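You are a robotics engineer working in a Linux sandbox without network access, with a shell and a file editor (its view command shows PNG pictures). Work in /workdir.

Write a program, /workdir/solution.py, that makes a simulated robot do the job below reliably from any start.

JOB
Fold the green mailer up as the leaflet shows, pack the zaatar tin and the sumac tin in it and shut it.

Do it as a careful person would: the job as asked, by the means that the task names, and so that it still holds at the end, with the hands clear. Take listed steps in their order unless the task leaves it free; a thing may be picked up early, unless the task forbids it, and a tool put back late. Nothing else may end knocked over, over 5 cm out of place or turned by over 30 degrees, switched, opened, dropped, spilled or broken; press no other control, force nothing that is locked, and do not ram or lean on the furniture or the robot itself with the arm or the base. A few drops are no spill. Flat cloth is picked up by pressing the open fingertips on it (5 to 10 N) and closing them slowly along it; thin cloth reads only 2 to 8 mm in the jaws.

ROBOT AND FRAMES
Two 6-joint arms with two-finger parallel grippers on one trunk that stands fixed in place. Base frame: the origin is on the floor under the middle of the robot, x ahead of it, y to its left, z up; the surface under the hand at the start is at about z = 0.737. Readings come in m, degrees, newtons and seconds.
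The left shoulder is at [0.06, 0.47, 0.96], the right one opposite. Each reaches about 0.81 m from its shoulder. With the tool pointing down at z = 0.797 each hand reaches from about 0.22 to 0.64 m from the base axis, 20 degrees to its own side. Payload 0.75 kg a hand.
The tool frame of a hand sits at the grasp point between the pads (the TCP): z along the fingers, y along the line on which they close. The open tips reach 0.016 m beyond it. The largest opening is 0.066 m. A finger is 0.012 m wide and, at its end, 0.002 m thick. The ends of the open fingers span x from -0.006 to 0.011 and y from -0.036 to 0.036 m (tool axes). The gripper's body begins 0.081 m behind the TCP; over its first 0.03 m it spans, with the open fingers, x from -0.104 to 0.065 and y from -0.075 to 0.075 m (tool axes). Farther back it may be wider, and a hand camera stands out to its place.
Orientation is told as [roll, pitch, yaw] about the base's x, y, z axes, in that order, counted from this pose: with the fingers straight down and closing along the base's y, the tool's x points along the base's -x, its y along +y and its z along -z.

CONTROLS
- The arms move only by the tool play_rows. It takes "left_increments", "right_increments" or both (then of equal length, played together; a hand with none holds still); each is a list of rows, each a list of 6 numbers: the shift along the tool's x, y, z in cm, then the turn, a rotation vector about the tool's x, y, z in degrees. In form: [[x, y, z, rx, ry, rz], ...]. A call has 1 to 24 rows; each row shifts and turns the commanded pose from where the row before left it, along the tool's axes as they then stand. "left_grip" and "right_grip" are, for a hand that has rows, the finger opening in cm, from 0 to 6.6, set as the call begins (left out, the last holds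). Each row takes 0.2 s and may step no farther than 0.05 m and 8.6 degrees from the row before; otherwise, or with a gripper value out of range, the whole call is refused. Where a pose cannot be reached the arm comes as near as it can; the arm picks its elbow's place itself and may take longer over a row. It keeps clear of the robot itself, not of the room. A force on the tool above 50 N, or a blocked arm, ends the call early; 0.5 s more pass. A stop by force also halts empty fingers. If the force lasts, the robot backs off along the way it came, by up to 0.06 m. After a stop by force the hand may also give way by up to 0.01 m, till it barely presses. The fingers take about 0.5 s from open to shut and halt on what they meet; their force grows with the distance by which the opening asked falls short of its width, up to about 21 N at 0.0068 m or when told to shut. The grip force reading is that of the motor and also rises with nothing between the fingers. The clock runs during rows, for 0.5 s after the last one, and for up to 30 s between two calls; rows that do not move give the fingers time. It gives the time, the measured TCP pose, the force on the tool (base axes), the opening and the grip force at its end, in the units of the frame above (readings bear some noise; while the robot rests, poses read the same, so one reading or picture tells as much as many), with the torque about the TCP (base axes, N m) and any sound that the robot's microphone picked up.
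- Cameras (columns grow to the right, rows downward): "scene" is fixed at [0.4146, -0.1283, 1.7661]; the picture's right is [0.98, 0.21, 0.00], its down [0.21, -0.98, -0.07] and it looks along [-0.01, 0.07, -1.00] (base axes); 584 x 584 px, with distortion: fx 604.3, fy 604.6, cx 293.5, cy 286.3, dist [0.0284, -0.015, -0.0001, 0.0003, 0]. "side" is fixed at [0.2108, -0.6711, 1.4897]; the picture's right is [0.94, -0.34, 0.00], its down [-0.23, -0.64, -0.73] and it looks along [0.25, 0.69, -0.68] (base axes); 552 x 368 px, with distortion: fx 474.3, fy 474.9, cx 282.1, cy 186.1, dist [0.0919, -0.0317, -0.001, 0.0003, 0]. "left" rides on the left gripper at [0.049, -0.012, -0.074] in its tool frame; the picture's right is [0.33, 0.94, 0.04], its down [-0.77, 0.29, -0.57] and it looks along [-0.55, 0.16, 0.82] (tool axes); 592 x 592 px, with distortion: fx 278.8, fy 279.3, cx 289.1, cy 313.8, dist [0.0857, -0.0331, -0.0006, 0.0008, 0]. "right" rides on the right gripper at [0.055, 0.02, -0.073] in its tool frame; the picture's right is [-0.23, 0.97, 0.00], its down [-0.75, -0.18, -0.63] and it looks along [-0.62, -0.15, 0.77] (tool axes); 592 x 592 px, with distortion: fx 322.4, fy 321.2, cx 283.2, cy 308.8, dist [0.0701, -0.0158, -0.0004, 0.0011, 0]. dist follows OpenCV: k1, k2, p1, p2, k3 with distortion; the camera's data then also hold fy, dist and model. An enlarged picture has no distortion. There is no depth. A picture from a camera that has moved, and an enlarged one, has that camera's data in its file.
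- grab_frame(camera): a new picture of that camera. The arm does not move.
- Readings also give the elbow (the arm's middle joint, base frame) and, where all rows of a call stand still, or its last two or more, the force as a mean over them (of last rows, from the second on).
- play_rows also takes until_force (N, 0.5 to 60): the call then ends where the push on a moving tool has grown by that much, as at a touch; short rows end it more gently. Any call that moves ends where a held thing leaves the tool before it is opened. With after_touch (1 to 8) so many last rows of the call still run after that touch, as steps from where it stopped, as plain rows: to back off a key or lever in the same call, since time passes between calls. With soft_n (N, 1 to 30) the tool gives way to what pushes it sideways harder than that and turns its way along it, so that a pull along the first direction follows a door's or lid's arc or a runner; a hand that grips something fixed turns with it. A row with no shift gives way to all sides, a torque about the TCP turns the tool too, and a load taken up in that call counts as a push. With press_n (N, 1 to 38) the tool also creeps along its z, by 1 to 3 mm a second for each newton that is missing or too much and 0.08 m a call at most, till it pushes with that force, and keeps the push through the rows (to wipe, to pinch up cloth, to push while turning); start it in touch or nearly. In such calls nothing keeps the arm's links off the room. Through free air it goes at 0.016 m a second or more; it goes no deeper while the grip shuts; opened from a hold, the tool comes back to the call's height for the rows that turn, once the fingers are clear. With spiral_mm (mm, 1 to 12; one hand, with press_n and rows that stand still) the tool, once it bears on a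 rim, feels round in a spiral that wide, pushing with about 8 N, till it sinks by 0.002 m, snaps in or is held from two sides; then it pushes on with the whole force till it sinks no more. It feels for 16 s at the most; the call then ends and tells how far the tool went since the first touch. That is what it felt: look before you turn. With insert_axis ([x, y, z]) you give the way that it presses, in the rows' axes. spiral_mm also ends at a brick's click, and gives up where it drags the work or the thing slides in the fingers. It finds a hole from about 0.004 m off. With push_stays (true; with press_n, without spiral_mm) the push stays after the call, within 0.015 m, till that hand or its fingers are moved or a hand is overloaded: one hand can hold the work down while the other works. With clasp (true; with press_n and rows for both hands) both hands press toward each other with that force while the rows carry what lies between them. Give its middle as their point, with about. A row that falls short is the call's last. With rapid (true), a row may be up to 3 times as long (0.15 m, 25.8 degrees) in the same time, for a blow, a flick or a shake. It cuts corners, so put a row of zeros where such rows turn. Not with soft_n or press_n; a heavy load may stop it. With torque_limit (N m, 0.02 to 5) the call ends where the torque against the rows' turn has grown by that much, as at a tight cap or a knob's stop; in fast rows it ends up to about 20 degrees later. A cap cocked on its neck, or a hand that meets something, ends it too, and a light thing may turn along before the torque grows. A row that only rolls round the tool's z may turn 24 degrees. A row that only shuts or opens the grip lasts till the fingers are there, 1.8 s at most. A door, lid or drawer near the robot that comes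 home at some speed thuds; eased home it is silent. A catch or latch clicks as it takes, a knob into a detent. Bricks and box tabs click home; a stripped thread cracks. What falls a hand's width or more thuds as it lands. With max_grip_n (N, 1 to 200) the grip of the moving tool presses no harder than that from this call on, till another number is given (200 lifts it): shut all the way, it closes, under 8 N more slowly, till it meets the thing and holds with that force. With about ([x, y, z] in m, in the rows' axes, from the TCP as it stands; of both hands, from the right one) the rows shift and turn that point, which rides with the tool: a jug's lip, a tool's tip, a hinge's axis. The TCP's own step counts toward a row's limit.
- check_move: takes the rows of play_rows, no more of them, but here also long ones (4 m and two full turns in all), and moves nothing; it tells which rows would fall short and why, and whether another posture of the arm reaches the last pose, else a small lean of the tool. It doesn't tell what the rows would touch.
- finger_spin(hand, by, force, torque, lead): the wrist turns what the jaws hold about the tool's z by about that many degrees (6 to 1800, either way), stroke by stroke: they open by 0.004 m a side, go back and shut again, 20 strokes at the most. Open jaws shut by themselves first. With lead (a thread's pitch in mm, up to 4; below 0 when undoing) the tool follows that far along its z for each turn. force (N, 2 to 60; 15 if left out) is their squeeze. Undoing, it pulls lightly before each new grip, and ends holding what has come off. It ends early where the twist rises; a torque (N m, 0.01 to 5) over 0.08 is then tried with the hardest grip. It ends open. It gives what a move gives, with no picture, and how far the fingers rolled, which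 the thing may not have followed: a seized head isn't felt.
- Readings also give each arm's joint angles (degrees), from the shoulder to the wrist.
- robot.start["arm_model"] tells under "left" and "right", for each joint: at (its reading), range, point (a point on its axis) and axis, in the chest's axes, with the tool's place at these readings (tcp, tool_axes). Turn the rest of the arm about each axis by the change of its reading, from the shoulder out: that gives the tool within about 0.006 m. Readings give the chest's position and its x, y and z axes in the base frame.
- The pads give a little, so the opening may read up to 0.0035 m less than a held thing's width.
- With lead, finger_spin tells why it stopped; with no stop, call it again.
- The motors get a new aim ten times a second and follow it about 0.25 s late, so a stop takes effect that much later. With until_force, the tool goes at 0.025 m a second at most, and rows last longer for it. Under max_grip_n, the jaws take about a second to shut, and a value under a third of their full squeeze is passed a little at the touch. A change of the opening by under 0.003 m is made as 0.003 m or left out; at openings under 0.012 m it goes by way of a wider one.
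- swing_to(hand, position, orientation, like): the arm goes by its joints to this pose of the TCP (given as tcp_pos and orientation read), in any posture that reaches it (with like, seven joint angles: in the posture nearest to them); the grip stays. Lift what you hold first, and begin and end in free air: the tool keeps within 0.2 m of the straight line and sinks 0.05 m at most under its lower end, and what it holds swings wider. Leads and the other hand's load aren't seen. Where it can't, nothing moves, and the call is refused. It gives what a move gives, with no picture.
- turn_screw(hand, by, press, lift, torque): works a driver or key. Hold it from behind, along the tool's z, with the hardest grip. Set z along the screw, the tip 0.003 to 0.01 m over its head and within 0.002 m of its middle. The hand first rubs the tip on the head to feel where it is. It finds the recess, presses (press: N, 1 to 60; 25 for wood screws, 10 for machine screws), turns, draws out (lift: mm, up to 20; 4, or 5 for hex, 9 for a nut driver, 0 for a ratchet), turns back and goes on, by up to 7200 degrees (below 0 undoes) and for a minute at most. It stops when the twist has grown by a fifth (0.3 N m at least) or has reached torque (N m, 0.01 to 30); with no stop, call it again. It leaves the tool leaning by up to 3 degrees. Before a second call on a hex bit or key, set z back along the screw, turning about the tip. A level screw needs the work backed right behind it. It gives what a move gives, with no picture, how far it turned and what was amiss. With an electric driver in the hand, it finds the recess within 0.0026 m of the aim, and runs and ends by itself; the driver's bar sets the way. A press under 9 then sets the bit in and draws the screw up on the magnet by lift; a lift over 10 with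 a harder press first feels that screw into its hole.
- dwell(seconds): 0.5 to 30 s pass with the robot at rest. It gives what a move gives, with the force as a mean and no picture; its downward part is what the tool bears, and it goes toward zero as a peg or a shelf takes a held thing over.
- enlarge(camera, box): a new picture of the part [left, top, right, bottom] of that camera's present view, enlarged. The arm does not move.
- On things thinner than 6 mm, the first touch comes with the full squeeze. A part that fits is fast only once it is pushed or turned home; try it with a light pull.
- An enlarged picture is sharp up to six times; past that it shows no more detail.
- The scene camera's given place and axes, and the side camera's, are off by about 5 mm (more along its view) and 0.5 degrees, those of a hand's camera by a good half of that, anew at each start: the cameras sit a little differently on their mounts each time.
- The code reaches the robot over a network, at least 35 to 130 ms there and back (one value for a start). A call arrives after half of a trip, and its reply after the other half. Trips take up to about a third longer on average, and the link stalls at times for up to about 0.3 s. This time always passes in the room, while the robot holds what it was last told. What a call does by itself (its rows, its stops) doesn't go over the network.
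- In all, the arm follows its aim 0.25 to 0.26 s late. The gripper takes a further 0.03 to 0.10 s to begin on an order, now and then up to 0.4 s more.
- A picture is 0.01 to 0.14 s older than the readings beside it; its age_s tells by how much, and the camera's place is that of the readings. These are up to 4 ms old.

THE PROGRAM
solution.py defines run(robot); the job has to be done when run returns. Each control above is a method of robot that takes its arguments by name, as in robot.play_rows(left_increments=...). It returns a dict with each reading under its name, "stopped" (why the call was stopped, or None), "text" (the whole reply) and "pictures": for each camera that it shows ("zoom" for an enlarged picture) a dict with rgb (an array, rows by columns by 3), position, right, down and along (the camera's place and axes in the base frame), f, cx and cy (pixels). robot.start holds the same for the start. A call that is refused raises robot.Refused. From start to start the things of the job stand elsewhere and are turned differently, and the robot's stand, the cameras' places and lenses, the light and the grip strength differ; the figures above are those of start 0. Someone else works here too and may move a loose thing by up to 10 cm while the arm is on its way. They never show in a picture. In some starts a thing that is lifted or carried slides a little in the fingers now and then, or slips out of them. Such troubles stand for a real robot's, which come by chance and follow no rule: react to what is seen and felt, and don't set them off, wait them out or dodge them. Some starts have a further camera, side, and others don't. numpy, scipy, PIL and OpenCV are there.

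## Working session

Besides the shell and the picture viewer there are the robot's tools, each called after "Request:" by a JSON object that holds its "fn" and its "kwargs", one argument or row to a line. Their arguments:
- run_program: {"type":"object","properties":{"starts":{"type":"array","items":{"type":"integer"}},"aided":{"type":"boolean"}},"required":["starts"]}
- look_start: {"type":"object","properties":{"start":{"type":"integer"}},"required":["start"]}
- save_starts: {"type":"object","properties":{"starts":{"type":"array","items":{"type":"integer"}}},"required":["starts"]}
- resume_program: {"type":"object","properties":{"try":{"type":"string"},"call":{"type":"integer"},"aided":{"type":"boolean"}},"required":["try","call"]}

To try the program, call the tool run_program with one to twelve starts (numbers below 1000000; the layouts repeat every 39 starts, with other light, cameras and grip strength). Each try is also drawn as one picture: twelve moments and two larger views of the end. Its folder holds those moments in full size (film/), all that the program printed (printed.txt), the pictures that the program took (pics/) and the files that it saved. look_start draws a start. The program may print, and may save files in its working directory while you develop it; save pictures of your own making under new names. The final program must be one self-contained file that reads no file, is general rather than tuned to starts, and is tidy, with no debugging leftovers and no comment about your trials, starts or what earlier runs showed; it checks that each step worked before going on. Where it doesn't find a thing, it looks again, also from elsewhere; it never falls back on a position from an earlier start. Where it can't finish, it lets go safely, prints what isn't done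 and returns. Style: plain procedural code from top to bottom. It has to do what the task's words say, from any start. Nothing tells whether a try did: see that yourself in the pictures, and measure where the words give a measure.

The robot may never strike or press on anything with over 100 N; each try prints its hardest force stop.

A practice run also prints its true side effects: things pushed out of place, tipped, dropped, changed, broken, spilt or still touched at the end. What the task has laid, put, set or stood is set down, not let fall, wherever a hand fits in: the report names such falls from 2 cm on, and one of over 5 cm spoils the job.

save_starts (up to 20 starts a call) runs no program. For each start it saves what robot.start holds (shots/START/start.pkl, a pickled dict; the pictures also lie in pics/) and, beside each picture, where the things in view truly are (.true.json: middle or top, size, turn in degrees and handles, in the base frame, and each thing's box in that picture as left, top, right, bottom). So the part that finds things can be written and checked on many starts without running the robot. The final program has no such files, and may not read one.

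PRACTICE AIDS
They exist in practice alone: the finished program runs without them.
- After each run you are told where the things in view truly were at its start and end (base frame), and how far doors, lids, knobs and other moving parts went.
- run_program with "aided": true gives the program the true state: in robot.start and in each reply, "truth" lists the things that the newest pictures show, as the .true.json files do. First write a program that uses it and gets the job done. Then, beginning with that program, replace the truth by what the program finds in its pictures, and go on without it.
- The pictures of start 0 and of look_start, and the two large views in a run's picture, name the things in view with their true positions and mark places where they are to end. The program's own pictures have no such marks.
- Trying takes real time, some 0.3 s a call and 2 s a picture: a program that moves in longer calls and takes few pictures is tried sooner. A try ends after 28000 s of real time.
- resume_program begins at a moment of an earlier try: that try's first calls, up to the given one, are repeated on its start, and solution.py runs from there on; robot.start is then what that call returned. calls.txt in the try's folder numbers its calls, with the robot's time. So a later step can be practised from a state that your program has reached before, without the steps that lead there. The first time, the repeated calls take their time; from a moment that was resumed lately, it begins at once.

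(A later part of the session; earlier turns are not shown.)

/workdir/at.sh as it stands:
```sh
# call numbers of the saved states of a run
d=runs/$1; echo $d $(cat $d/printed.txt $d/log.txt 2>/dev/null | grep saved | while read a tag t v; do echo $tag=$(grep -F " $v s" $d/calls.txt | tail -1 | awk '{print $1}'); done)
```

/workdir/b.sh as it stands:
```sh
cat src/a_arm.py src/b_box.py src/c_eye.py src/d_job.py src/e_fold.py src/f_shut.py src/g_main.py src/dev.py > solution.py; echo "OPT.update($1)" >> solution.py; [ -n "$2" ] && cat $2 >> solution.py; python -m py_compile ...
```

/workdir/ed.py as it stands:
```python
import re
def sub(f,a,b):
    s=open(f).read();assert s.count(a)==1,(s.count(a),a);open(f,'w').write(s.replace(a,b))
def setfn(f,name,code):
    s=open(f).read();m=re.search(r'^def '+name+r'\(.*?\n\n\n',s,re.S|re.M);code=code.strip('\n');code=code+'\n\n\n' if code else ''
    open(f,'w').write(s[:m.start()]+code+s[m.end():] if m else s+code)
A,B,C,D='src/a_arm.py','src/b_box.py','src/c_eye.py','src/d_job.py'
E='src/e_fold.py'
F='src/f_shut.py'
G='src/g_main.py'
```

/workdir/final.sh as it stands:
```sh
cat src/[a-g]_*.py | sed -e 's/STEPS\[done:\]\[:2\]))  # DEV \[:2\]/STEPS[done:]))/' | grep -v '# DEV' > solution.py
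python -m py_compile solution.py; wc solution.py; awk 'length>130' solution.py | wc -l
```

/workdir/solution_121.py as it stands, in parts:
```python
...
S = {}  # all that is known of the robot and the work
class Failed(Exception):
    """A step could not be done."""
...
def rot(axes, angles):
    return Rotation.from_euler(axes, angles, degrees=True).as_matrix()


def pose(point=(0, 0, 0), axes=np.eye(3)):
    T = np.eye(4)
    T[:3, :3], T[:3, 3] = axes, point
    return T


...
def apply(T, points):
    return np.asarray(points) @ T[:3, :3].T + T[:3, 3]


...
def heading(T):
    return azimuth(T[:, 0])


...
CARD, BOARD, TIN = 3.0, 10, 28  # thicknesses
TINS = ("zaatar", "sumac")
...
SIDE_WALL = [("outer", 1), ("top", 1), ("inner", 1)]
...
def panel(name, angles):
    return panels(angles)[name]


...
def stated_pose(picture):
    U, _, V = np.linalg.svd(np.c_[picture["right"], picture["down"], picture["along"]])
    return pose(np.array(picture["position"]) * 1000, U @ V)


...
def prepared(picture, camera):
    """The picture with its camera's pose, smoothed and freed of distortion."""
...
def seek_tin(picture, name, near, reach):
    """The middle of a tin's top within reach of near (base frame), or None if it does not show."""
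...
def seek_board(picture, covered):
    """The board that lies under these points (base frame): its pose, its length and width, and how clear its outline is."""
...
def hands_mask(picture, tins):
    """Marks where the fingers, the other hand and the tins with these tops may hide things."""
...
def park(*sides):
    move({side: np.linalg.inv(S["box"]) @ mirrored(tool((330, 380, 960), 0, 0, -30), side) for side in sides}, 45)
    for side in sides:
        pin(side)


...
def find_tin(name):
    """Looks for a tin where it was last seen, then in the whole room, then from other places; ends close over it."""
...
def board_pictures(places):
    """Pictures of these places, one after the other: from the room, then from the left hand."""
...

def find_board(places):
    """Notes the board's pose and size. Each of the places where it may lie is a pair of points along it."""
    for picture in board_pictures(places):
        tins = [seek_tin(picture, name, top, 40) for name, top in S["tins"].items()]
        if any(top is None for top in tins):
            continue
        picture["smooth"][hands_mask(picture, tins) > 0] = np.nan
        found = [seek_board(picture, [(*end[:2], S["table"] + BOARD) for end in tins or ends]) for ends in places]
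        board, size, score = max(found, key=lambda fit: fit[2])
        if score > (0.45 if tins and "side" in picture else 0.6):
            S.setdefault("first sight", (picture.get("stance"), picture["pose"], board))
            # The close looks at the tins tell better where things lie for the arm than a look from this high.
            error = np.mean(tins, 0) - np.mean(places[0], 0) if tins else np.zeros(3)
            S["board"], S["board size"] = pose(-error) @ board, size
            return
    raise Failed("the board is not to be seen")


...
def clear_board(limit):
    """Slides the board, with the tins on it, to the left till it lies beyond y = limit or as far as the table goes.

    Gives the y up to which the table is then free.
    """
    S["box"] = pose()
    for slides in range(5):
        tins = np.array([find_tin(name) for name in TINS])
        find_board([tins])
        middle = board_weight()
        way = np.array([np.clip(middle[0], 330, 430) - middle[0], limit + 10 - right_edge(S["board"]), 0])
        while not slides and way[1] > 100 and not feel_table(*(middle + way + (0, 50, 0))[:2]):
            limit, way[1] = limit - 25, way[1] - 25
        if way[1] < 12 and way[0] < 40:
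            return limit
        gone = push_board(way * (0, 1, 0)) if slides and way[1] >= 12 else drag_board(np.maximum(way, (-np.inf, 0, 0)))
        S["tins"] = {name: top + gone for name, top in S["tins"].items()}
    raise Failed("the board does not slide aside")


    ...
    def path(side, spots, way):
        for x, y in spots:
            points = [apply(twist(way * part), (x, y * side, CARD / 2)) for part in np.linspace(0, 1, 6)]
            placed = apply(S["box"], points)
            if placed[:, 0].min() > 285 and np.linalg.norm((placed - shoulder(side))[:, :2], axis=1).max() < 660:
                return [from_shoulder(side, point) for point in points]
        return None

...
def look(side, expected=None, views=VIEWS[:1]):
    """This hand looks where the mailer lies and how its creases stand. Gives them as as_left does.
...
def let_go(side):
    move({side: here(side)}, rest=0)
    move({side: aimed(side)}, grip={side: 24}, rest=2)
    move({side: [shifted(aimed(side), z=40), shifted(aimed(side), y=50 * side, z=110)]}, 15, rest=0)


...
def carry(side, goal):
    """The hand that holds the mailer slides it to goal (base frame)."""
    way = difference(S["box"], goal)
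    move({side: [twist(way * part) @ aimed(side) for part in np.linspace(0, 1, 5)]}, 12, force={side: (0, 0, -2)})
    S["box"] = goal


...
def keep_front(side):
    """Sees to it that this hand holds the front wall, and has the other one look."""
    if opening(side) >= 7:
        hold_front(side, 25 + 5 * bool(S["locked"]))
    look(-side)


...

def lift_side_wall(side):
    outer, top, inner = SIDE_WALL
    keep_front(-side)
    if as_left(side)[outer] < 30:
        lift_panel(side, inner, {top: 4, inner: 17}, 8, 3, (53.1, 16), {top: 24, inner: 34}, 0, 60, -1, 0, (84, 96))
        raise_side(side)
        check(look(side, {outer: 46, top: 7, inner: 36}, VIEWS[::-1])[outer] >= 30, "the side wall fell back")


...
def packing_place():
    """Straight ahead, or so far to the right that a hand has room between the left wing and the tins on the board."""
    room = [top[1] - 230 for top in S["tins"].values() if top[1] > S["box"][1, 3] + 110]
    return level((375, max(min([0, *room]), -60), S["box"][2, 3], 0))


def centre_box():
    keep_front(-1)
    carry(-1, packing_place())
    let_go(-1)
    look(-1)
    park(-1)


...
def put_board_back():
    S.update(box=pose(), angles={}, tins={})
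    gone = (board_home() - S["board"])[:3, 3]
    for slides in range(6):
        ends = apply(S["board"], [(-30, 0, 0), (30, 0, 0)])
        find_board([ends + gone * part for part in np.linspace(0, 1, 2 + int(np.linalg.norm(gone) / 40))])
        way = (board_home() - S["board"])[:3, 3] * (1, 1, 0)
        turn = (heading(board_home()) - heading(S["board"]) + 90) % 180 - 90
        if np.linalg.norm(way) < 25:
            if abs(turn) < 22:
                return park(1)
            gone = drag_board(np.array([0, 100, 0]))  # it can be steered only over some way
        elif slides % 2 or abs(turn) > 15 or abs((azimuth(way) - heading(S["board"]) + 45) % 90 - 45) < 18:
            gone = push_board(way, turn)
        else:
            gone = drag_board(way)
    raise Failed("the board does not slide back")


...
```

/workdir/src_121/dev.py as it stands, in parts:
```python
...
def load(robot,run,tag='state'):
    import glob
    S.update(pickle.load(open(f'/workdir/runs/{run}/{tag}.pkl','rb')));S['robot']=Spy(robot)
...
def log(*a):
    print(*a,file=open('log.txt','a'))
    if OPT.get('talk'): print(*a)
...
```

```bash
cd /workdir && cat > tmp/e.py <<'E'
from ed import *
setfn(D,'find_board','''
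def find_board(ends, way=(0, 0, 0)):
    """Notes the pose and size of the board, which lay along two points and may since have gone some of this way.

    It is sought along the way first, and then beside it.
    """
    along = np.linspace(ends, ends + way, 1 + int(np.ceil(np.linalg.norm(way) / 40)))
    beside = [place + 70 * rot("z", turn)[:, 0] for place in along[::2] for turn in range(0, 360, 60)]
    for places in (along, beside):
        for picture in board_pictures(along[::-3]):
            tins = [seek_tin(picture, name, top, 40) for name, top in S["tins"].items()]
            if any(top is None for top in tins):
                continue
            picture["smooth"][hands_mask(picture, tins) > 0] = np.nan
            found = [seek_board(picture, [(*end[:2], S["table"] + BOARD) for end in place])
                     for place in ([tins] if tins else places)]
            board, size, score = max(found, key=lambda fit: fit[2])
            log('board',picture.get('side',0),board[:2,3],round(heading(board)),size,round(score,2))  # DEV
            if score > (0.45 if tins and "side" in picture else 0.6):
                S.setdefault("first sight", (picture.get("stance"), picture["pose"], board))
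                # The close looks at the tins tell better where things lie for the arm than a look from this high.
                error = np.mean(tins, 0) - np.mean(ends, 0) if tins else np.zeros(3)
                S["board"], S["board size"] = pose(-error) @ board, size
                return
    raise Failed("the board is not to be seen")
''')
sub(D,'''        tins = np.array([find_tin(name) for name in TINS])
        find_board([tins])
''','''        find_board(np.array([find_tin(name) for name in TINS]))
''')
sub(G,'''        ends = apply(S["board"], [(-30, 0, 0), (30, 0, 0)])
        find_board([ends + gone * part for part in np.linspace(0, 1, 2 + int(np.linalg.norm(gone) / 40))])
''','''        find_board(apply(S["board"], [(-30, 0, 0), (30, 0, 0)]), gone)
''')
sub(G,'''def lift_side_wall(side):
    outer, top, inner = SIDE_WALL
    keep_front(-side)
''','''def move_box(goal):
    keep_front(-1)
    carry(-1, goal)
    let_go(-1)
    look(-1)


def keep_off_board():
    """Draws the mailer to the right if a finger would have no room between its flat left side wall and the board."""
    edge = apply(np.linalg.inv(S["board"]) @ S["box"] @ panel(("inner", 1), {}), (53, 16, 0))
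    room = np.linalg.norm(np.maximum(abs(edge[:2]) - S["board size"] / 2, 0))
    log('room', round(room), S["box"][:2, 3], S["board"][:2, 3])  # DEV
    if room < 33:
        move_box(pose((0, room - 45, 0)) @ S["box"])


def lift_side_wall(side):
    outer, top, inner = SIDE_WALL
    if side > 0:
        keep_off_board()
    keep_front(-side)
''')
setfn(G,'centre_box','''
def centre_box():
    move_box(packing_place())
    park(-1)
''')
E
PYTHONPATH=. python tmp/e.py; sh b.sh ""; nproc; cat > tmp/fp.py <<'E'
import json,glob,os
os.environ['OMP_NUM_THREADS']='1'
from PIL import Image
from multiprocessing import Pool
exec(open('solution_121.py').read());cv2.setNumThreads(1)
def pic(p):
    j=json.load(open(p+'.json')); j['rgb']=np.array(Image.open(p+'.png').convert('RGB')); return prepared(j,stated_pose(j))
def one(d):
    ps=sorted((int(os.path.basename(p).split('_')[0]),p[:-4]) for p in glob.glob(d+'/pics/*_scene.png'))
    ps=[p for n,p in ps if n>800]
    if not ps: return d,
    p=pic(ps[0]);R=[]
    for x in (260,330,400,470):
        for y in range(0,450,80):
            b,s,c=seek_board(p,[(x,y,752)]*2);R.append((c,b[:2,3]))
    c,b=max(R,key=lambda r:r[0])
    return d[-3:],round(c,2),b.round(),'best elsewhere',round(max(r[0] for r in R if np.linalg.norm(r[1]-b)>25),2)
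with Pool(4) as P:
    for r in P.map(one,sorted(glob.glob('runs/121_*'))): print(*r)
E
time python tmp/fp.py
```

```text
2
337 1.14 [331. 282.] best elsewhere 0.58
338 1.1 [378. 288.] best elsewhere 0.58
344 0.93 [337. 295.] best elsewhere 0.7
345 0.95 [435. 219.] best elsewhere 0.53
348 1.15 [319. 288.] best elsewhere 0.7
350 0.85 [334. 265.] best elsewhere 0.61
runs/121_start353
359 1.13 [406. 343.] best elsewhere 0.53
369 1.1 [348. 296.] best elsewhere 0.52
379 0.87 [466. 324.] best elsewhere 0.46
385 1.16 [336. 270.] best elsewhere 0.73
386 1.12 [362. 278.] best elsewhere 0.65
real	4m0.513s
user	7m52.774s
sys	0m1.407s
```

Request:
{"fn": "run_program", "kwargs": {
  "starts": [345,353,306],
  "aided": true
}}

```text
start 345: the program ran to its end; ended at 1262 s after 1069 calls; force stops 0; side effects: none; picture: runs/122_start345/film.png
truly, at the start (base frame, m): green mailer middle [0.305, -0.34, 0.747], turned -100.0 degrees; zaatar tin middle [0.368, 0.038, 0.771], turned 174.0 degrees; green mailer inside top [0.309, -0.341, 0.748], turned -100.0 degrees; sumac tin middle [0.367, -0.05, 0.771], turned -137.0 degrees; narrow beech board middle [0.377, -0.019, 0.751], turned 164.0 degrees; green mailer left inner wall middle [0.337, -0.161, 0.747], turned to 0.0 degrees (shut 90.0, open 0.0); green mailer right back ear middle [0.368, -0.469, 0.747], turned to 0.0 degrees (shut 90.0, open 0.0); green mailer right outer wall middle [0.284, -0.459, 0.747], turned to -0.0 degrees (shut 90.0, open 0.0); green mailer right wall top middle [0.278, -0.49, 0.747], turned to 0.0 degrees (shut 90.0, open 0.0); green mailer left wall top middle [0.332, -0.191, 0.747], turned to 0.0 degrees (shut 90.0, open 0.0); green mailer right inner wall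 middle [0.273, -0.519, 0.747], turned to 0.0 degrees (shut 90.0, open 0.0); green mailer back wall middle [0.39, -0.355, 0.747], turned to -0.0 degrees (shut 90.0, open 0.0); green mailer left front ear middle [0.241, -0.211, 0.747], turned to -0.0 degrees (shut 90.0, open 0.0); green mailer right lid wing middle [0.457, -0.471, 0.747], turned to 0.0 degrees (shut 90.0, open 0.0); green mailer right front ear middle [0.201, -0.439, 0.747], turned to -0.0 degrees (shut 90.0, open 0.0); green mailer left outer wall middle [0.326, -0.221, 0.747], turned to -0.0 degrees (shut 90.0, open 0.0)
truly, at the end (base frame, m): green mailer middle [0.367, -0.274, 0.747], turned -89.0 degrees; zaatar tin middle [0.379, -0.326, 0.763], turned 113.0 degrees; green mailer inside top [0.371, -0.274, 0.748], turned -89.0 degrees; sumac tin middle [0.375, -0.221, 0.763], turned 165.0 degrees; green mailer right wall top middle [0.368, -0.364, 0.802], turned to 87.5 degrees (shut 90.0, open 0.0); green mailer right lid wing middle [0.368, -0.356, 0.78], turned to 88.8 degrees (shut 90.0, open 0.0); green mailer right front ear middle [0.335, -0.364, 0.773], turned to 89.5 degrees (shut 90.0, open 0.0); green mailer right inner wall middle [0.368, -0.36, 0.775], turned to 91.7 degrees (shut 90.0, open 0.0); green mailer right outer wall middle [0.368, -0.367, 0.775], turned to 89.5 degrees (shut 90.0, open 0.0); green mailer lid middle [0.368, -0.274, 0.8], turned to 91.0 degrees (shut 90.0, open 0.0); green mailer right back ear middle [0.401, -0.364, 0.773], turned to 89.5 degrees (shut 90.0, open 0.0); green mailer front wall middle [0.308, -0.275, 0.774], turned to 89.3 degrees (shut 90.0, open 0.0); green mailer tuck flap middle [0.311, -0.274, 0.773], turned to 88.5 degrees (shut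 90.0, open 0.0); green mailer back wall middle [0.426, -0.273, 0.775], turned to 91.1 degrees (shut 90.0, open 0.0); green mailer left wall top middle [0.366, -0.184, 0.802], turned to 93.4 degrees (shut 90.0, open 0.0); green mailer left lid wing middle [0.366, -0.191, 0.78], turned to 88.8 degrees (shut 90.0, open 0.0)
truly, parts that move: green mailer left inner wall turns from 90 (shut) to 0 (open) degrees: 0 at the start, 0 to 102.7 on the way, 85.8 at the end; green mailer right back ear turns from 90 (shut) to 0 (open) degrees: 0 at the start, -1.3 to 164 on the way, 89.5 at the end; green mailer right outer wall turns from 90 (shut) to 0 (open) degrees: -0 at the start, -0 to 91.4 on the way, 89.5 at the end; green mailer right wall top turns from 90 (shut) to 0 (open) degrees: 0 at the start, -0.1 to 89.6 on the way, 87.5 at the end; green mailer left wall top turns from 90 (shut) to 0 (open) degrees: 0 at the start, -0.4 to 99.2 on the way, 93.4 at the end; green mailer right inner wall turns from 90 (shut) to 0 (open) degrees: 0 at the start, 0 to 110.5 on the way, 91.7 at the end; green mailer back wall turns from 90 (shut) to 0 (open) degrees: -0 at the start, -0 to 92.3 on the way, 91.1 at the end; green mailer left front ear turns from 90 (shut) to 0 (open) degrees: -0 at the start, -0 to 172 on the way, 89.5 at the end

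start 353: the program ran to its end; ended at 1195 s after 1015 calls; force stops 0; side effects: none; picture: runs/122_start353/film.png
truly, at the start (base frame, m): green mailer middle [0.238, -0.083, 0.74], turned -77.0 degrees; zaatar tin middle [0.281, 0.164, 0.762], turned 154.0 degrees; green mailer inside top [0.242, -0.082, 0.741], turned -77.0 degrees; sumac tin middle [0.377, 0.149, 0.762], turned 38.0 degrees; green mailer back wall middle [0.323, -0.063, 0.74], turned to -0.0 degrees (shut 90.0, open 0.0); green mailer right back ear middle [0.347, -0.176, 0.74], turned to 0.0 degrees (shut 90.0, open 0.0); green mailer lid middle [0.405, -0.044, 0.74], turned to -0.0 degrees (shut 90.0, open 0.0); green mailer right lid wing middle [0.43, -0.143, 0.74], turned to 0.0 degrees (shut 90.0, open 0.0); green mailer right outer wall middle [0.265, -0.2, 0.74], turned to -0.0 degrees (shut 90.0, open 0.0); green mailer right wall top middle [0.272, -0.231, 0.74], turned to 0.0 degrees (shut 90.0, open 0.0); narrow beech board middle [0.324, 0.178, 0.744], turned -97.0 degrees; green mailer right inner wall middle [0.279, -0.26, 0.74], turned to 0.0 degrees (shut 90.0, open 0.0); green mailer left back ear middle [0.295, 0.05, 0.74], turned to 0.0 degrees (shut 90.0, open 0.0); green mailer tuck flap middle [0.484, -0.026, 0.74], turned to -0.0 degrees (shut 90.0, open 0.0); green mailer left lid wing middle [0.384, 0.056, 0.74], turned to 0.0 degrees (shut 90.0, open 0.0); green mailer front wall middle [0.154, -0.102, 0.74], turned to 0.0 degrees (shut 90.0, open 0.0)
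truly, at the end (base frame, m): green mailer middle [0.376, -0.01, 0.74], turned -91.0 degrees; zaatar tin middle [0.383, -0.047, 0.755], turned 91.0 degrees; green mailer inside top [0.38, -0.01, 0.741], turned -91.0 degrees; sumac tin middle [0.381, 0.026, 0.755], turned -28.0 degrees; narrow beech board middle [0.32, 0.176, 0.744], turned -96.0 degrees; green mailer right wall top middle [0.374, -0.1, 0.796], turned to 79.4 degrees (shut 90.0, open 0.0); green mailer right outer wall middle [0.374, -0.104, 0.768], turned to 89.6 degrees (shut 90.0, open 0.0); green mailer left wall top middle [0.377, 0.08, 0.795], turned to 90.0 degrees (shut 90.0, open 0.0); green mailer right front ear middle [0.341, -0.1, 0.767], turned to 89.5 degrees (shut 90.0, open 0.0); green mailer right inner wall middle [0.374, -0.097, 0.769], turned to 99.7 degrees (shut 90.0, open 0.0); green mailer right lid wing middle [0.374, -0.093, 0.773], turned to 88.9 degrees (shut 90.0, open 0.0); green mailer right back ear middle [0.407, -0.101, 0.766], turned to 89.5 degrees (shut 90.0, open 0.0); green mailer left outer wall middle [0.377, 0.083, 0.768], turned to 89.5 degrees (shut 90.0, open 0.0); green mailer left front ear middle [0.344, 0.08, 0.767], turned to 89.5 degrees (shut 90.0, open 0.0); green mailer left inner wall middle [0.377, 0.076, 0.768], turned to 89.2 degrees (shut 90.0, open 0.0); green mailer left lid wing middle [0.377, 0.072, 0.773], turned to 88.8 degrees (shut 90.0, open 0.0)
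truly, parts that move: green mailer back wall turns from 90 (shut) to 0 (open) degrees: -0 at the start, -0 to 92.3 on the way, 91.3 at the end; green mailer right back ear turns from 90 (shut) to 0 (open) degrees: 0 at the start, -1.3 to 171 on the way, 89.5 at the end; green mailer lid turns from 90 (shut) to 0 (open) degrees: -0 at the start, -1.9 to 91 on the way, 91 at the end; green mailer right lid wing turns from 90 (shut) to 0 (open) degrees: 0 at the start, -0.9 to 100.1 on the way, 88.9 at the end; green mailer right outer wall turns from 90 (shut) to 0 (open) degrees: -0 at the start, -0 to 91.3 on the way, 89.6 at the end; green mailer right wall top turns from 90 (shut) to 0 (open) degrees: 0 at the start, -0.2 to 86.4 on the way, 79.4 at the end; green mailer right inner wall turns from 90 (shut) to 0 (open) degrees: 0 at the start, 0 to 110.5 on the way, 99.7 at the end; green mailer left back ear turns from 90 (shut) to 0 (open) degrees: 0 at the start, -1.4 to 164.4 on the way, 89.5 at the end

start 306: the program ran to its end; ended at 1361 s after 1135 calls; force stops 0; side effects: none; picture: runs/122_start306/film.png
truly, at the start (base frame, m): green mailer middle [0.305, -0.34, 0.747], turned -100.0 degrees; zaatar tin middle [0.368, 0.038, 0.771], turned 174.0 degrees; green mailer inside top [0.309, -0.341, 0.748], turned -100.0 degrees; sumac tin middle [0.367, -0.05, 0.771], turned -137.0 degrees; narrow beech board middle [0.377, -0.019, 0.751], turned 164.0 degrees; green mailer back wall middle [0.39, -0.355, 0.747], turned to -0.0 degrees (shut 90.0, open 0.0); green mailer front wall middle [0.22, -0.325, 0.747], turned to 0.0 degrees (shut 90.0, open 0.0); green mailer left inner wall middle [0.337, -0.161, 0.747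], turned to 0.0 degrees (shut 90.0, open 0.0); green mailer right outer wall middle [0.284, -0.459, 0.747], turned to -0.0 degrees (shut 90.0, open 0.0); green mailer right back ear middle [0.368, -0.469, 0.747], turned to 0.0 degrees (shut 90.0, open 0.0); green mailer right front ear middle [0.201, -0.439, 0.747], turned to -0.0 degrees (shut 90.0, open 0.0); green mailer right wall top middle [0.278, -0.49, 0.747], turned to 0.0 degrees (shut 90.0, open 0.0); green mailer left wall top middle [0.332, -0.191, 0.747], turned to 0.0 degrees (shut 90.0, open 0.0); green mailer left outer wall middle [0.326, -0.221, 0.747], turned to -0.0 degrees (shut 90.0, open 0.0); green mailer right inner wall middle [0.273, -0.519, 0.747], turned to 0.0 degrees (shut 90.0, open 0.0); green mailer left back ear middle [0.409, -0.241, 0.747], turned to 0.0 degrees (shut 90.0, open 0.0)
truly, at the end (base frame, m): green mailer middle [0.355, -0.275, 0.747], turned -91.0 degrees; zaatar tin middle [0.364, -0.316, 0.763], turned 115.0 degrees; green mailer inside top [0.359, -0.275, 0.748], turned -91.0 degrees; sumac tin middle [0.364, -0.223, 0.763], turned 165.0 degrees; green mailer right wall top middle [0.354, -0.366, 0.802], turned to 91.0 degrees (shut 90.0, open 0.0); green mailer right lid wing middle [0.353, -0.358, 0.78], turned to 88.8 degrees (shut 90.0, open 0.0); green mailer right outer wall middle [0.354, -0.369, 0.775], turned to 89.5 degrees (shut 90.0, open 0.0); green mailer right inner wall middle [0.354, -0.362, 0.775], turned to 88.2 degrees (shut 90.0, open 0.0); green mailer right front ear middle [0.32, -0.365, 0.773], turned to 89.5 degrees (shut 90.0, open 0.0); green mailer lid middle [0.355, -0.275, 0.8], turned to 91.0 degrees (shut 90.0, open 0.0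); green mailer right back ear middle [0.386, -0.366, 0.773], turned to 89.5 degrees (shut 90.0, open 0.0); green mailer front wall middle [0.295, -0.275, 0.774], turned to 89.3 degrees (shut 90.0, open 0.0); green mailer tuck flap middle [0.298, -0.275, 0.774], turned to 88.5 degrees (shut 90.0, open 0.0); green mailer back wall middle [0.413, -0.276, 0.775], turned to 91.1 degrees (shut 90.0, open 0.0); green mailer left wall top middle [0.355, -0.185, 0.802], turned to 93.9 degrees (shut 90.0, open 0.0); green mailer left lid wing middle [0.355, -0.193, 0.78], turned to 88.8 degrees (shut 90.0, open 0.0)
truly, parts that move: green mailer back wall turns from 90 (shut) to 0 (open) degrees: -0 at the start, -0 to 92.3 on the way, 91.1 at the end; green mailer front wall turns from 90 (shut) to 0 (open) degrees: 0 at the start, 0 to 90.4 on the way, 89.3 at the end; green mailer left inner wall turns from 90 (shut) to 0 (open) degrees: 0 at the start, 0 to 109.1 on the way, 85.3 at the end; green mailer right outer wall turns from 90 (shut) to 0 (open) degrees: -0 at the start, -0 to 91.7 on the way, 89.5 at the end; green mailer right back ear turns from 90 (shut) to 0 (open) degrees: 0 at the start, -1.4 to 165.7 on the way, 89.5 at the end; green mailer right front ear turns from 90 (shut) to 0 (open) degrees: -0 at the start, -0 to 172 on the way, 89.5 at the end; green mailer right wall top turns from 90 (shut) to 0 (open) degrees: 0 at the start, -0.1 to 98.8 on the way, 91 at the end; green mailer left wall top turns from 90 (shut) to 0 (open) degrees: 0 at the start, -0.3 to 99.4 on the way, 93.9 at the end
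```

```bash
cd /workdir; for s in 345 353 306; do echo == $s; grep -E "^(room|tin|board|FAIL|home|table|push|set)" runs/122_start$s/log.txt | cut -c1-110; done
```

```text
== 345
tin? zaatar 0 [367.5  21. ] None [370.5  40.  780. ]
tin? sumac 0 [366.  -67.5] None [368. -49. 780.]
board 0 [372.6 -37.2] 74 [221 115] 0.98
table [750.  746.9 746.5 746.4] True
tin? zaatar 1 [369.5 317.7] None [369.  314.2 774.4]
tin? sumac 1 [372.  228.7] None [370.5 226.2 774.4]
board 1 [378.7 259.5] 74 [223 115] 1.1
room 29 [393.7 -94.5] [374.9 257.7]
tin? zaatar 1 [367.  311.2] None [367.5 311.7 784.7]
tin zaatar 60 [-0.5  0.   0. ]
set [-2.  0.  0.]
tin? sumac 1 [367.5 223.7] None [368.5 223.7 784.7]
tin sumac 60 [-0.5  0.   0. ]
set [-3.5  5.   0. ]
home Le[3,5,-2]F[1,-4,8] box[5,5,-1,-3,0] lid=91 tuck=88
board 0 [374.8 251.9] 75 [213 109] 0.82
home [  -1.9 -270.1   -0. ] -2
push [  -1.9 -270.1   -0. ] -2 -6 0
board 0 [304.5  -6.1] 74 [220 109] 1.15
home [ 68.5 -12.1  -0. ] 0
push [ 68.5 -12.1  -0. ] -1 -18 180
board 0 [371.9 -31.8] 72 [219 109] 1.13
home [ 1.1 13.6 -0. ] 1
== 353
tin? zaatar 1 [277. 163.] None [278.5 165.5 780. ]
tin? sumac 0 [386.5 148. ] None [375.  149.5 780. ]
board 0 [313.5 186.1] -7 [227 115] 0.22
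board 1 [318.7 173.8] -6 [220  99] 0.73
tin? zaatar 1 [284.3 264.4] None [287.3 266.9 770. ]
tin? sumac 1 [381.3 245.4] None [383.8 248.4 770. ]
board 0 [338.1 278.3] -9 [227 100] 0.6
room 51 [389.8 -34.5] [331.9 282.5]
tin? zaatar 1 [287.3 269.4] None [287.8 269.4 776.6]
tin zaatar 60 [0.  0.5 0. ]
set [-3.  -0.5  0. ]
tin? sumac 1 [383.8 250.9] None [383.8 251.4 776.6]
tin sumac 60 [0. 0. 0.]
set [-3.  2.  0.]
home Le[7,5,-1]F[0,1,10] box[1,2,0,-3,0] lid=91 tuck=89 wingL=89 wingR=89
board 0 [327.4 283.2] -9 [227 100] 0.66
home [  -3.8 -103.5    0. ] 2
push [  -3.8 -103.5    0. ] -1 -6 0
board 0 [323.9 179. ] -4 [227  99] 0.6
home [-0.3  0.7  0. ] -2
== 306
tin? zaatar 0 [375.   44.5] None [369.  40. 780.]
tin? sumac 0 [374.  -44.5] None [367. -49. 780.]
board 0 [381.8 -14.2] 74 [223 112] 1.1
table [724.4 721.5 720.5 719.4] False
table [748.  746.6 746.5 746.4] True
tin? zaatar 1 [370.  314.8] None [369.5 311.8 774.4]
tin? sumac 1 [373.  226.3] None [371.  223.8 774.4]
board 1 [379.2 257.3] 75 [221 112] 1.02
room 62 [ 382.7 -124.8] [376.2 255.3]
tin? zaatar 1 [368.  308.8] None [369.  309.3 784.9]
tin zaatar 60 [-1.5  0.   0. ]
set [-5.  -0.5  0. ]
tin? sumac 1 [369.  220.8] None [370.  221.3 784.9]
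tin sumac 60 [-1.  0.  0.]
set [-3.5  2.5  0. ]
home Le[3,3,-2]F[4,-7,7] box[1,6,-1,-2,0] lid=91 tuck=88 wingL=89 wingR=89
board 0 [372.8 233.7] 75 [184 108] 0.52
board 1 [375.4 227.8] 75 [184 100] 0.48
board 1 [378.1 252.7] 75 [222 111] 1.05
home [  -0.6 -271.2   -0. ] -2
push [  -0.6 -271.2   -0. ] -2 -6 0
board 0 [303.5  -0.2] 74 [222 110] 1.16
home [ 74.  -18.3  -0. ] 0
push [ 74.  -18.3  -0. ] -1 -18 180
board 0 [374.5 -28.2] 72 [221 110] 1.16
home [ 3.1  9.7 -0. ] 1
```

```bash
cd /workdir && sh at.sh 122_start306; grep -E "^(L[0-9]+|room|saved)" runs/122_start345/log.txt | sed -n '/s9/,/s11/p' | cut -c1-120; cat > tmp/x.py <<'E'
_check=check;ONCE=[1]
def check(ok,text):
    if 'slipped' in text and ONCE: ONCE.pop();ok=False
    _check(ok,text)
E
sh b.sh "run='122_start306',first=12,last=13" tmp/x.py
```

```text
runs/122_start306 s1=208 s2=273 s3=355 s4=410 s5=493 s6=524 s7=588 s8=640 s9=747 s10=805 s11=870 s12=889 s13=930 s14=972 s15=1054 s16=1080 s17=1100
saved s9 t 720.9
room 29 [393.7 -94.5] [374.9 257.7]
L28 [3, 0, 1] 65
L29 [0, 3, 0] 37
L30 [1, -3, 1] 58
L31 topL=4/7 innerL=12/16 ERR[ 0.7  2.6 -0. ]t0 45
L32 outerL=47? topL=9/24 innerL=32/18 ERR[ 0.   3.7 -0. ]t0 83
saved s10 t 822.0
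L33 topL=9/24 innerL=31/18 fearL=87/90 ERR[-0.1  3.4 -0.1]t0 64
L34 outerL=50? topL=47/55 innerL=28/18 ERR[ 0.6  4.  -0.2]t0 59
L35 outerL=85/90 topL=87/94 innerL=99? ERR[ 0.1  4.  -0.1]t0 40
saved s11 t 898.8
```

Request:
{"fn": "resume_program", "kwargs": {
  "try": "122_start306",
  "call": 889,
  "aided": true
}}

```text
start 306: the program ran to its end; ended at 1123 s after 140 calls; force stops 0; side effects: tin board was pushed out of place; picture: runs/123_start306/film.png
truly, at the start (base frame, m): green mailer middle [0.305, -0.34, 0.747], turned -100.0 degrees; zaatar tin middle [0.368, 0.038, 0.771], turned 174.0 degrees; green mailer inside top [0.309, -0.341, 0.748], turned -100.0 degrees; sumac tin middle [0.367, -0.05, 0.771], turned -137.0 degrees; narrow beech board middle [0.377, -0.019, 0.751], turned 164.0 degrees; green mailer back wall middle [0.39, -0.355, 0.747], turned to -0.0 degrees (shut 90.0, open 0.0); green mailer front wall middle [0.22, -0.325, 0.747], turned to 0.0 degrees (shut 90.0, open 0.0); green mailer left inner wall middle [0.337, -0.161, 0.747], turned to 0.0 degrees (shut 90.0, open 0.0); green mailer right outer wall middle [0.284, -0.459, 0.747], turned to -0.0 degrees (shut 90.0, open 0.0); green mailer right back ear middle [0.368, -0.469, 0.747], turned to 0.0 degrees (shut 90.0, open 0.0); green mailer right front ear middle [0.201, -0.439, 0.747], turned to -0.0 degrees (shut 90.0, open 0.0); green mailer right wall top middle [0.278, -0.49, 0.747], turned to 0.0 degrees (shut 90.0, open 0.0); green mailer left wall top middle [0.332, -0.191, 0.747], turned to 0.0 degrees (shut 90.0, open 0.0); green mailer left outer wall middle [0.326, -0.221, 0.747], turned to -0.0 degrees (shut 90.0, open 0.0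); green mailer right inner wall middle [0.273, -0.519, 0.747], turned to 0.0 degrees (shut 90.0, open 0.0); green mailer left back ear middle [0.409, -0.241, 0.747], turned to 0.0 degrees (shut 90.0, open 0.0)
truly, at the end (base frame, m): green mailer middle [0.369, 0.001, 0.747], turned -91.0 degrees; zaatar tin middle [0.379, -0.04, 0.763], turned 115.0 degrees; green mailer inside top [0.373, 0.001, 0.748], turned -91.0 degrees; sumac tin middle [0.377, 0.034, 0.763], turned 164.0 degrees; green mailer left lid wing middle [0.431, 0.102, 0.861], turned to -0.1 degrees (shut 90.0, open 0.0); green mailer left wall top middle [0.371, 0.091, 0.802], turned to 94.0 degrees (shut 90.0, open 0.0); green mailer left outer wall middle [0.371, 0.094, 0.775], turned to 89.5 degrees (shut 90.0, open 0.0); green mailer left front ear middle [0.338, 0.092, 0.773], turned to 89.5 degrees (shut 90.0, open 0.0); green mailer left inner wall middle [0.371, 0.087, 0.774], turned to 85.3 degrees (shut 90.0, open 0.0); green mailer tuck flap middle [0.43, 0.0, 0.941], turned to 0.0 degrees (shut 90.0, open 0.0); green mailer lid middle [0.429, 0.0, 0.859], turned to 0.1 degrees (shut 90.0, open 0.0); green mailer front wall middle [0.31, 0.002, 0.774], turned to 89.9 degrees (shut 90.0, open 0.0); green mailer back wall middle [0.429, 0.0, 0.775], turned to 89.5 degrees (shut 90.0, open 0.0); narrow beech board middle [0.378, 0.254, 0.751], turned 166.0 degrees; green mailer right wall top middle [0.368, -0.089, 0.802], turned to 91.1 degrees (shut 90.0, open 0.0); green mailer right lid wing middle [0.427, -0.102, 0.861], turned to 1.3 degrees (shut 90.0, open 0.0)
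truly, parts that move: green mailer back wall turns from 90 (shut) to 0 (open) degrees: -0 at the start, -0 to 92.3 on the way, 89.5 at the end; green mailer front wall turns from 90 (shut) to 0 (open) degrees: 0 at the start, 0 to 90.4 on the way, 89.9 at the end; green mailer left inner wall turns from 90 (shut) to 0 (open) degrees: 0 at the start, 0 to 109.1 on the way, 85.3 at the end; green mailer right outer wall turns from 90 (shut) to 0 (open) degrees: -0 at the start, -0 to 91.7 on the way, 89.5 at the end; green mailer right back ear turns from 90 (shut) to 0 (open) degrees: 0 at the start, -1.4 to 165.7 on the way, 89.5 at the end; green mailer right front ear turns from 90 (shut) to 0 (open) degrees: -0 at the start, -0 to 172 on the way, 89.5 at the end; green mailer right wall top turns from 90 (shut) to 0 (open) degrees: 0 at the start, -0.1 to 98.8 on the way, 91.1 at the end; green mailer left wall top turns from 90 (shut) to 0 (open) degrees: 0 at the start, -0.3 to 99.4 on the way, 94 at the end
FAIL t 1017.1 the tin slipped out of the fingers pack:1790 pack_tin:1485
Beginning the step anew: the tin slipped out of the fingers.
```

```bash
cd /workdir && sh final.sh && cp solution.py solution_124.py && rm -rf src_124 && cp -r src src_124; grep -n -E "OPT|DEV|truth|open\(|pickle|log\('|show\(" solution.py | head; python -m pyflakes solution.py 2>/dev/null | head; ls runs | sed 's/.*start//' | sort -nu | tr '\n' ' '; python -c "
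for s in (423,392,391,396,399,402,406,409,413,417,421,428): print(s,s%39,end='; ')"
```

```text
 1868 11874 88535 solution.py
0
0 1 2 3 4 5 6 8 9 10 11 12 13 14 15 16 17 18 19 20 21 22 23 24 25 26 27 28 29 30 31 32 33 34 35 36 37 38 42 50 56 63 65 71 72 75 78 80 83 85 91 92 99 101 103 108 198 199 201 203 204 205 207 208 210 211 213 214 215 217 222 223 224 225 226 228 229 230 232 262 267 300 301 302 303 304 306 312 313 314 317 319 323 326 329 333 335 336 337 338 344 345 348 350 353 359 369 379 385 386 423 33; 392 2; 391 1; 396 6; 399 9; 402 12; 406 16; 409 19; 413 23; 417 27; 421 31; 428 38; 
```

Request:
{"fn": "run_program", "kwargs": {
  "starts": [391,396,399,402,406,409,413,417,421,428,423,392]
}}

```text
start 391: the program ran to its end; ended at 1147 s after 1032 calls; force stops 0; side effects: none; picture: runs/124_start391/film.png
truly, at the start (base frame, m): green mailer middle [0.263, -0.118, 0.745], turned -92.0 degrees; zaatar tin middle [0.398, 0.187, 0.768], turned 45.0 degrees; green mailer inside top [0.267, -0.119, 0.746], turned -92.0 degrees; sumac tin middle [0.328, 0.2, 0.768], turned 21.0 degrees; green mailer back wall middle [0.35, -0.121, 0.745], turned to -0.0 degrees (shut 90.0, open 0.0); narrow beech board middle [0.36, 0.198, 0.749], turned -114.0 degrees; green mailer lid middle [0.435, -0.123, 0.745], turned to -0.0 degrees (shut 90.0, open 0.0); green mailer right back ear middle [0.345, -0.237, 0.745], turned to 0.0 degrees (shut 90.0, open 0.0); green mailer left inner wall middle [0.268, 0.064, 0.745], turned to 0.0 degrees (shut 90.0, open 0.0); green mailer left back ear middle [0.351, -0.005, 0.745], turned to 0.0 degrees (shut 90.0, open 0.0); green mailer left wall top middle [0.267, 0.033, 0.745], turned to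 0.0 degrees (shut 90.0, open 0.0); green mailer right outer wall middle [0.26, -0.239, 0.745], turned to -0.0 degrees (shut 90.0, open 0.0); green mailer right lid wing middle [0.433, -0.225, 0.745], turned to 0.0 degrees (shut 90.0, open 0.0); green mailer left outer wall middle [0.266, 0.002, 0.745], turned to -0.0 degrees (shut 90.0, open 0.0); green mailer left lid wing middle [0.439, -0.021, 0.745], turned to 0.0 degrees (shut 90.0, open 0.0); green mailer front wall middle [0.177, -0.116, 0.745], turned to -0.0 degrees (shut 90.0, open 0.0)
truly, at the end (base frame, m): green mailer middle [0.373, -0.033, 0.745], turned -93.0 degrees; zaatar tin middle [0.383, -0.073, 0.761], turned 11.0 degrees; green mailer inside top [0.377, -0.033, 0.746], turned -93.0 degrees; sumac tin middle [0.383, 0.004, 0.761], turned -44.0 degrees; narrow beech board middle [0.356, 0.189, 0.749], turned -118.0 degrees; green mailer right wall top middle [0.368, -0.123, 0.8], turned to 93.4 degrees (shut 90.0, open 0.0); green mailer right outer wall middle [0.368, -0.126, 0.773], turned to 89.5 degrees (shut 90.0, open 0.0); green mailer right front ear middle [0.334, -0.121, 0.772], turned to 89.5 degrees (shut 90.0, open 0.0); green mailer right inner wall middle [0.368, -0.119, 0.773], turned to 85.9 degrees (shut 90.0, open 0.0); green mailer right lid wing middle [0.368, -0.115, 0.778], turned to 88.8 degrees (shut 90.0, open 0.0); green mailer right back ear middle [0.4, -0.124, 0.771], turned to 89.5 degrees (shut 90.0, open 0.0); green mailer left wall top middle [0.378, 0.057, 0.8], turned to 90.8 degrees (shut 90.0, open 0.0); green mailer left front ear middle [0.344, 0.059, 0.772], turned to 89.5 degrees (shut 90.0, open 0.0); green mailer left outer wall middle [0.378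, 0.061, 0.773], turned to 89.5 degrees (shut 90.0, open 0.0); green mailer left inner wall middle [0.377, 0.054, 0.773], turned to 88.5 degrees (shut 90.0, open 0.0); green mailer left lid wing middle [0.377, 0.05, 0.778], turned to 88.8 degrees (shut 90.0, open 0.0)
truly, parts that move: green mailer back wall turns from 90 (shut) to 0 (open) degrees: -0 at the start, -0 to 92.3 on the way, 91.3 at the end; green mailer lid turns from 90 (shut) to 0 (open) degrees: -0 at the start, -2.1 to 91 on the way, 91 at the end; green mailer right back ear turns from 90 (shut) to 0 (open) degrees: 0 at the start, -1.4 to 171.2 on the way, 89.5 at the end; green mailer left inner wall turns from 90 (shut) to 0 (open) degrees: 0 at the start, 0 to 109.6 on the way, 88.5 at the end; green mailer left back ear turns from 90 (shut) to 0 (open) degrees: 0 at the start, -1.4 to 166.9 on the way, 89.5 at the end; green mailer left wall top turns from 90 (shut) to 0 (open) degrees: 0 at the start, -0.3 to 92.2 on the way, 90.8 at the end; green mailer right outer wall turns from 90 (shut) to 0 (open) degrees: -0 at the start, -0 to 94.4 on the way, 89.5 at the end; green mailer right lid wing turns from 90 (shut) to 0 (open) degrees: 0 at the start, -0.5 to 99.4 on the way, 88.8 at the end

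start 396: the program ran to its end; ended at 1245 s after 1055 calls; force stops 0; side effects: none; picture: runs/124_start396/film.png
truly, at the start (base frame, m): green mailer middle [0.332, -0.193, 0.735], turned -76.0 degrees; zaatar tin middle [0.326, 0.139, 0.757], turned -99.0 degrees; green mailer inside top [0.336, -0.192, 0.737], turned -76.0 degrees; sumac tin middle [0.442, 0.179, 0.757], turned 4.0 degrees; green mailer right outer wall middle [0.362, -0.311, 0.735], turned to -0.0 degrees (shut 90.0, open 0.0); green mailer right wall top middle [0.37, -0.34, 0.735], turned to 0.0 degrees (shut 90.0, open 0.0); green mailer right back ear middle [0.443, -0.284, 0.735], turned to 0.0 degrees (shut 90.0, open 0.0); green mailer right inner wall middle [0.377, -0.37, 0.735], turned to 0.0 degrees (shut 90.0, open 0.0); green mailer right front ear middle [0.278, -0.327, 0.735], turned to -0.0 degrees (shut 90.0, open 0.0); green mailer back wall middle [0.416, -0.172, 0.735], turned to -0.0 degrees (shut 90.0, open 0.0); green mailer right lid wing middle [0.525, -0.249, 0.735], turned to 0.0 degrees (shut 90.0, open 0.0); green mailer front wall middle [0.248, -0.215, 0.735], turned to 0.0 degrees (shut 90.0, open 0.0); narrow beech board middle [0.381, 0.155, 0.739], turned -86.0 degrees; green mailer lid middle [0.498, -0.151, 0.735], turned to -0.0 degrees (shut 90.0, open 0.0); green mailer left inner wall middle [0.286, -0.017, 0.735], turned to 0.0 degrees (shut 90.0, open 0.0); green mailer left outer wall middle [0.302, -0.076, 0.735], turned to -0.0 degrees (shut 90.0, open 0.0)
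truly, at the end (base frame, m): green mailer middle [0.374, -0.048, 0.735], turned -92.0 degrees; zaatar tin middle [0.382, -0.082, 0.75], turned -161.0 degrees; green mailer inside top [0.378, -0.048, 0.737], turned -92.0 degrees; sumac tin middle [0.382, -0.007, 0.75], turned -61.0 degrees; green mailer right wall top middle [0.371, -0.138, 0.79], turned to 92.5 degrees (shut 90.0, open 0.0); green mailer right outer wall middle [0.371, -0.141, 0.763], turned to 89.5 degrees (shut 90.0, open 0.0); green mailer right front ear middle [0.337, -0.137, 0.762], turned to 89.5 degrees (shut 90.0, open 0.0); green mailer right lid wing middle [0.371, -0.13, 0.768], turned to 88.8 degrees (shut 90.0, open 0.0); green mailer right inner wall middle [0.371, -0.134, 0.763], turned to 86.8 degrees (shut 90.0, open 0.0); narrow beech board middle [0.389, 0.151, 0.739], turned -87.0 degrees; green mailer lid middle [0.374, -0.048, 0.788], turned to 91.0 degrees (shut 90.0, open 0.0); green mailer left wall top middle [0.376, 0.043, 0.79], turned to 92.4 degrees (shut 90.0, open 0.0); green mailer front wall middle [0.314, -0.046, 0.763], turned to 89.2 degrees (shut 90.0, open 0.0); green mailer tuck flap middle [0.317, -0.046, 0.762], turned to 88.5 degrees (shut 90.0, open 0.0); green mailer left front ear middle [0.343, 0.043, 0.762], turned to 89.5 degrees (shut 90.0, open 0.0); green mailer left outer wall middle [0.377, 0.046, 0.763], turned to 89.5 degrees (shut 90.0, open 0.0)
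truly, parts that move: green mailer right outer wall turns from 90 (shut) to 0 (open) degrees: -0 at the start, -0 to 92.1 on the way, 89.5 at the end; green mailer right wall top turns from 90 (shut) to 0 (open) degrees: 0 at the start, -0.2 to 92.6 on the way, 92.5 at the end; green mailer right back ear turns from 90 (shut) to 0 (open) degrees: 0 at the start, -1.2 to 170 on the way, 89.5 at the end; green mailer right inner wall turns from 90 (shut) to 0 (open) degrees: 0 at the start, 0 to 109.4 on the way, 86.8 at the end; green mailer right front ear turns from 90 (shut) to 0 (open) degrees: -0 at the start, -0 to 172 on the way, 89.5 at the end; green mailer back wall turns from 90 (shut) to 0 (open) degrees: -0 at the start, -0 to 92.3 on the way, 91.2 at the end; green mailer right lid wing turns from 90 (shut) to 0 (open) degrees: 0 at the start, -0.3 to 99.4 on the way, 88.8 at the end; green mailer front wall turns from 90 (shut) to 0 (open) degrees: 0 at the start, 0 to 90.1 on the way, 89.2 at the end

start 399: the program ran to its end; ended at 1199 s after 1088 calls; force stops 0; side effects: none; picture: runs/124_start399/film.png
truly, at the start (base frame, m): green mailer middle [0.274, -0.244, 0.733], turned -99.0 degrees; zaatar tin middle [0.331, 0.087, 0.755], turned 63.0 degrees; green mailer inside top [0.278, -0.245, 0.735], turned -99.0 degrees; sumac tin middle [0.432, 0.082, 0.755], turned -162.0 degrees; green mailer left inner wall middle [0.302, -0.064, 0.733], turned to 0.0 degrees (shut 90.0, open 0.0); green mailer left wall top middle [0.298, -0.094, 0.733], turned to 0.0 degrees (shut 90.0, open 0.0); narrow beech board middle [0.376, 0.082, 0.737], turned -111.0 degrees; green mailer left outer wall middle [0.293, -0.125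, 0.733], turned to -0.0 degrees (shut 90.0, open 0.0); green mailer left front ear middle [0.208, -0.117, 0.733], turned to -0.0 degrees (shut 90.0, open 0.0); green mailer left back ear middle [0.376, -0.143, 0.733], turned to 0.0 degrees (shut 90.0, open 0.0); green mailer right back ear middle [0.341, -0.372, 0.733], turned to 0.0 degrees (shut 90.0, open 0.0); green mailer back wall middle [0.36, -0.257, 0.733], turned to -0.0 degrees (shut 90.0, open 0.0); green mailer right outer wall middle [0.256, -0.364, 0.733], turned to -0.0 degrees (shut 90.0, open 0.0); green mailer right lid wing middle [0.43, -0.372, 0.733], turned to 0.0 degrees (shut 90.0, open 0.0); green mailer right wall top middle [0.251, -0.394, 0.733], turned to 0.0 degrees (shut 90.0, open 0.0); green mailer lid middle [0.444, -0.27, 0.733], turned to -0.0 degrees (shut 90.0, open 0.0)
truly, at the end (base frame, m): green mailer middle [0.378, -0.132, 0.733], turned -93.0 degrees; zaatar tin middle [0.382, -0.153, 0.748], turned 6.0 degrees; green mailer inside top [0.382, -0.132, 0.735], turned -93.0 degrees; sumac tin middle [0.389, -0.08, 0.748], turned 136.0 degrees; green mailer right wall top middle [0.374, -0.222, 0.788], turned to 89.9 degrees (shut 90.0, open 0.0); green mailer right outer wall middle [0.374, -0.226, 0.761], turned to 89.5 degrees (shut 90.0, open 0.0); green mailer right front ear middle [0.341, -0.221, 0.76], turned to 89.5 degrees (shut 90.0, open 0.0); green mailer right lid wing middle [0.374, -0.215, 0.766], turned to 88.8 degrees (shut 90.0, open 0.0); green mailer right inner wall middle [0.374, -0.219, 0.761], turned to 89.4 degrees (shut 90.0, open 0.0); green mailer right back ear middle [0.406, -0.224, 0.759], turned to 89.5 degrees (shut 90.0, open 0.0);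 green mailer lid middle [0.379, -0.132, 0.786], turned to 91.0 degrees (shut 90.0, open 0.0); green mailer front wall middle [0.319, -0.129, 0.76], turned to 89.2 degrees (shut 90.0, open 0.0); green mailer tuck flap middle [0.322, -0.129, 0.76], turned to 88.5 degrees (shut 90.0, open 0.0); green mailer back wall middle [0.437, -0.135, 0.761], turned to 91.2 degrees (shut 90.0, open 0.0); mailer leaflet middle [0.656, -0.295, 0.864], turned -102.0 degrees; narrow beech board middle [0.377, 0.093, 0.737], turned -110.0 degrees
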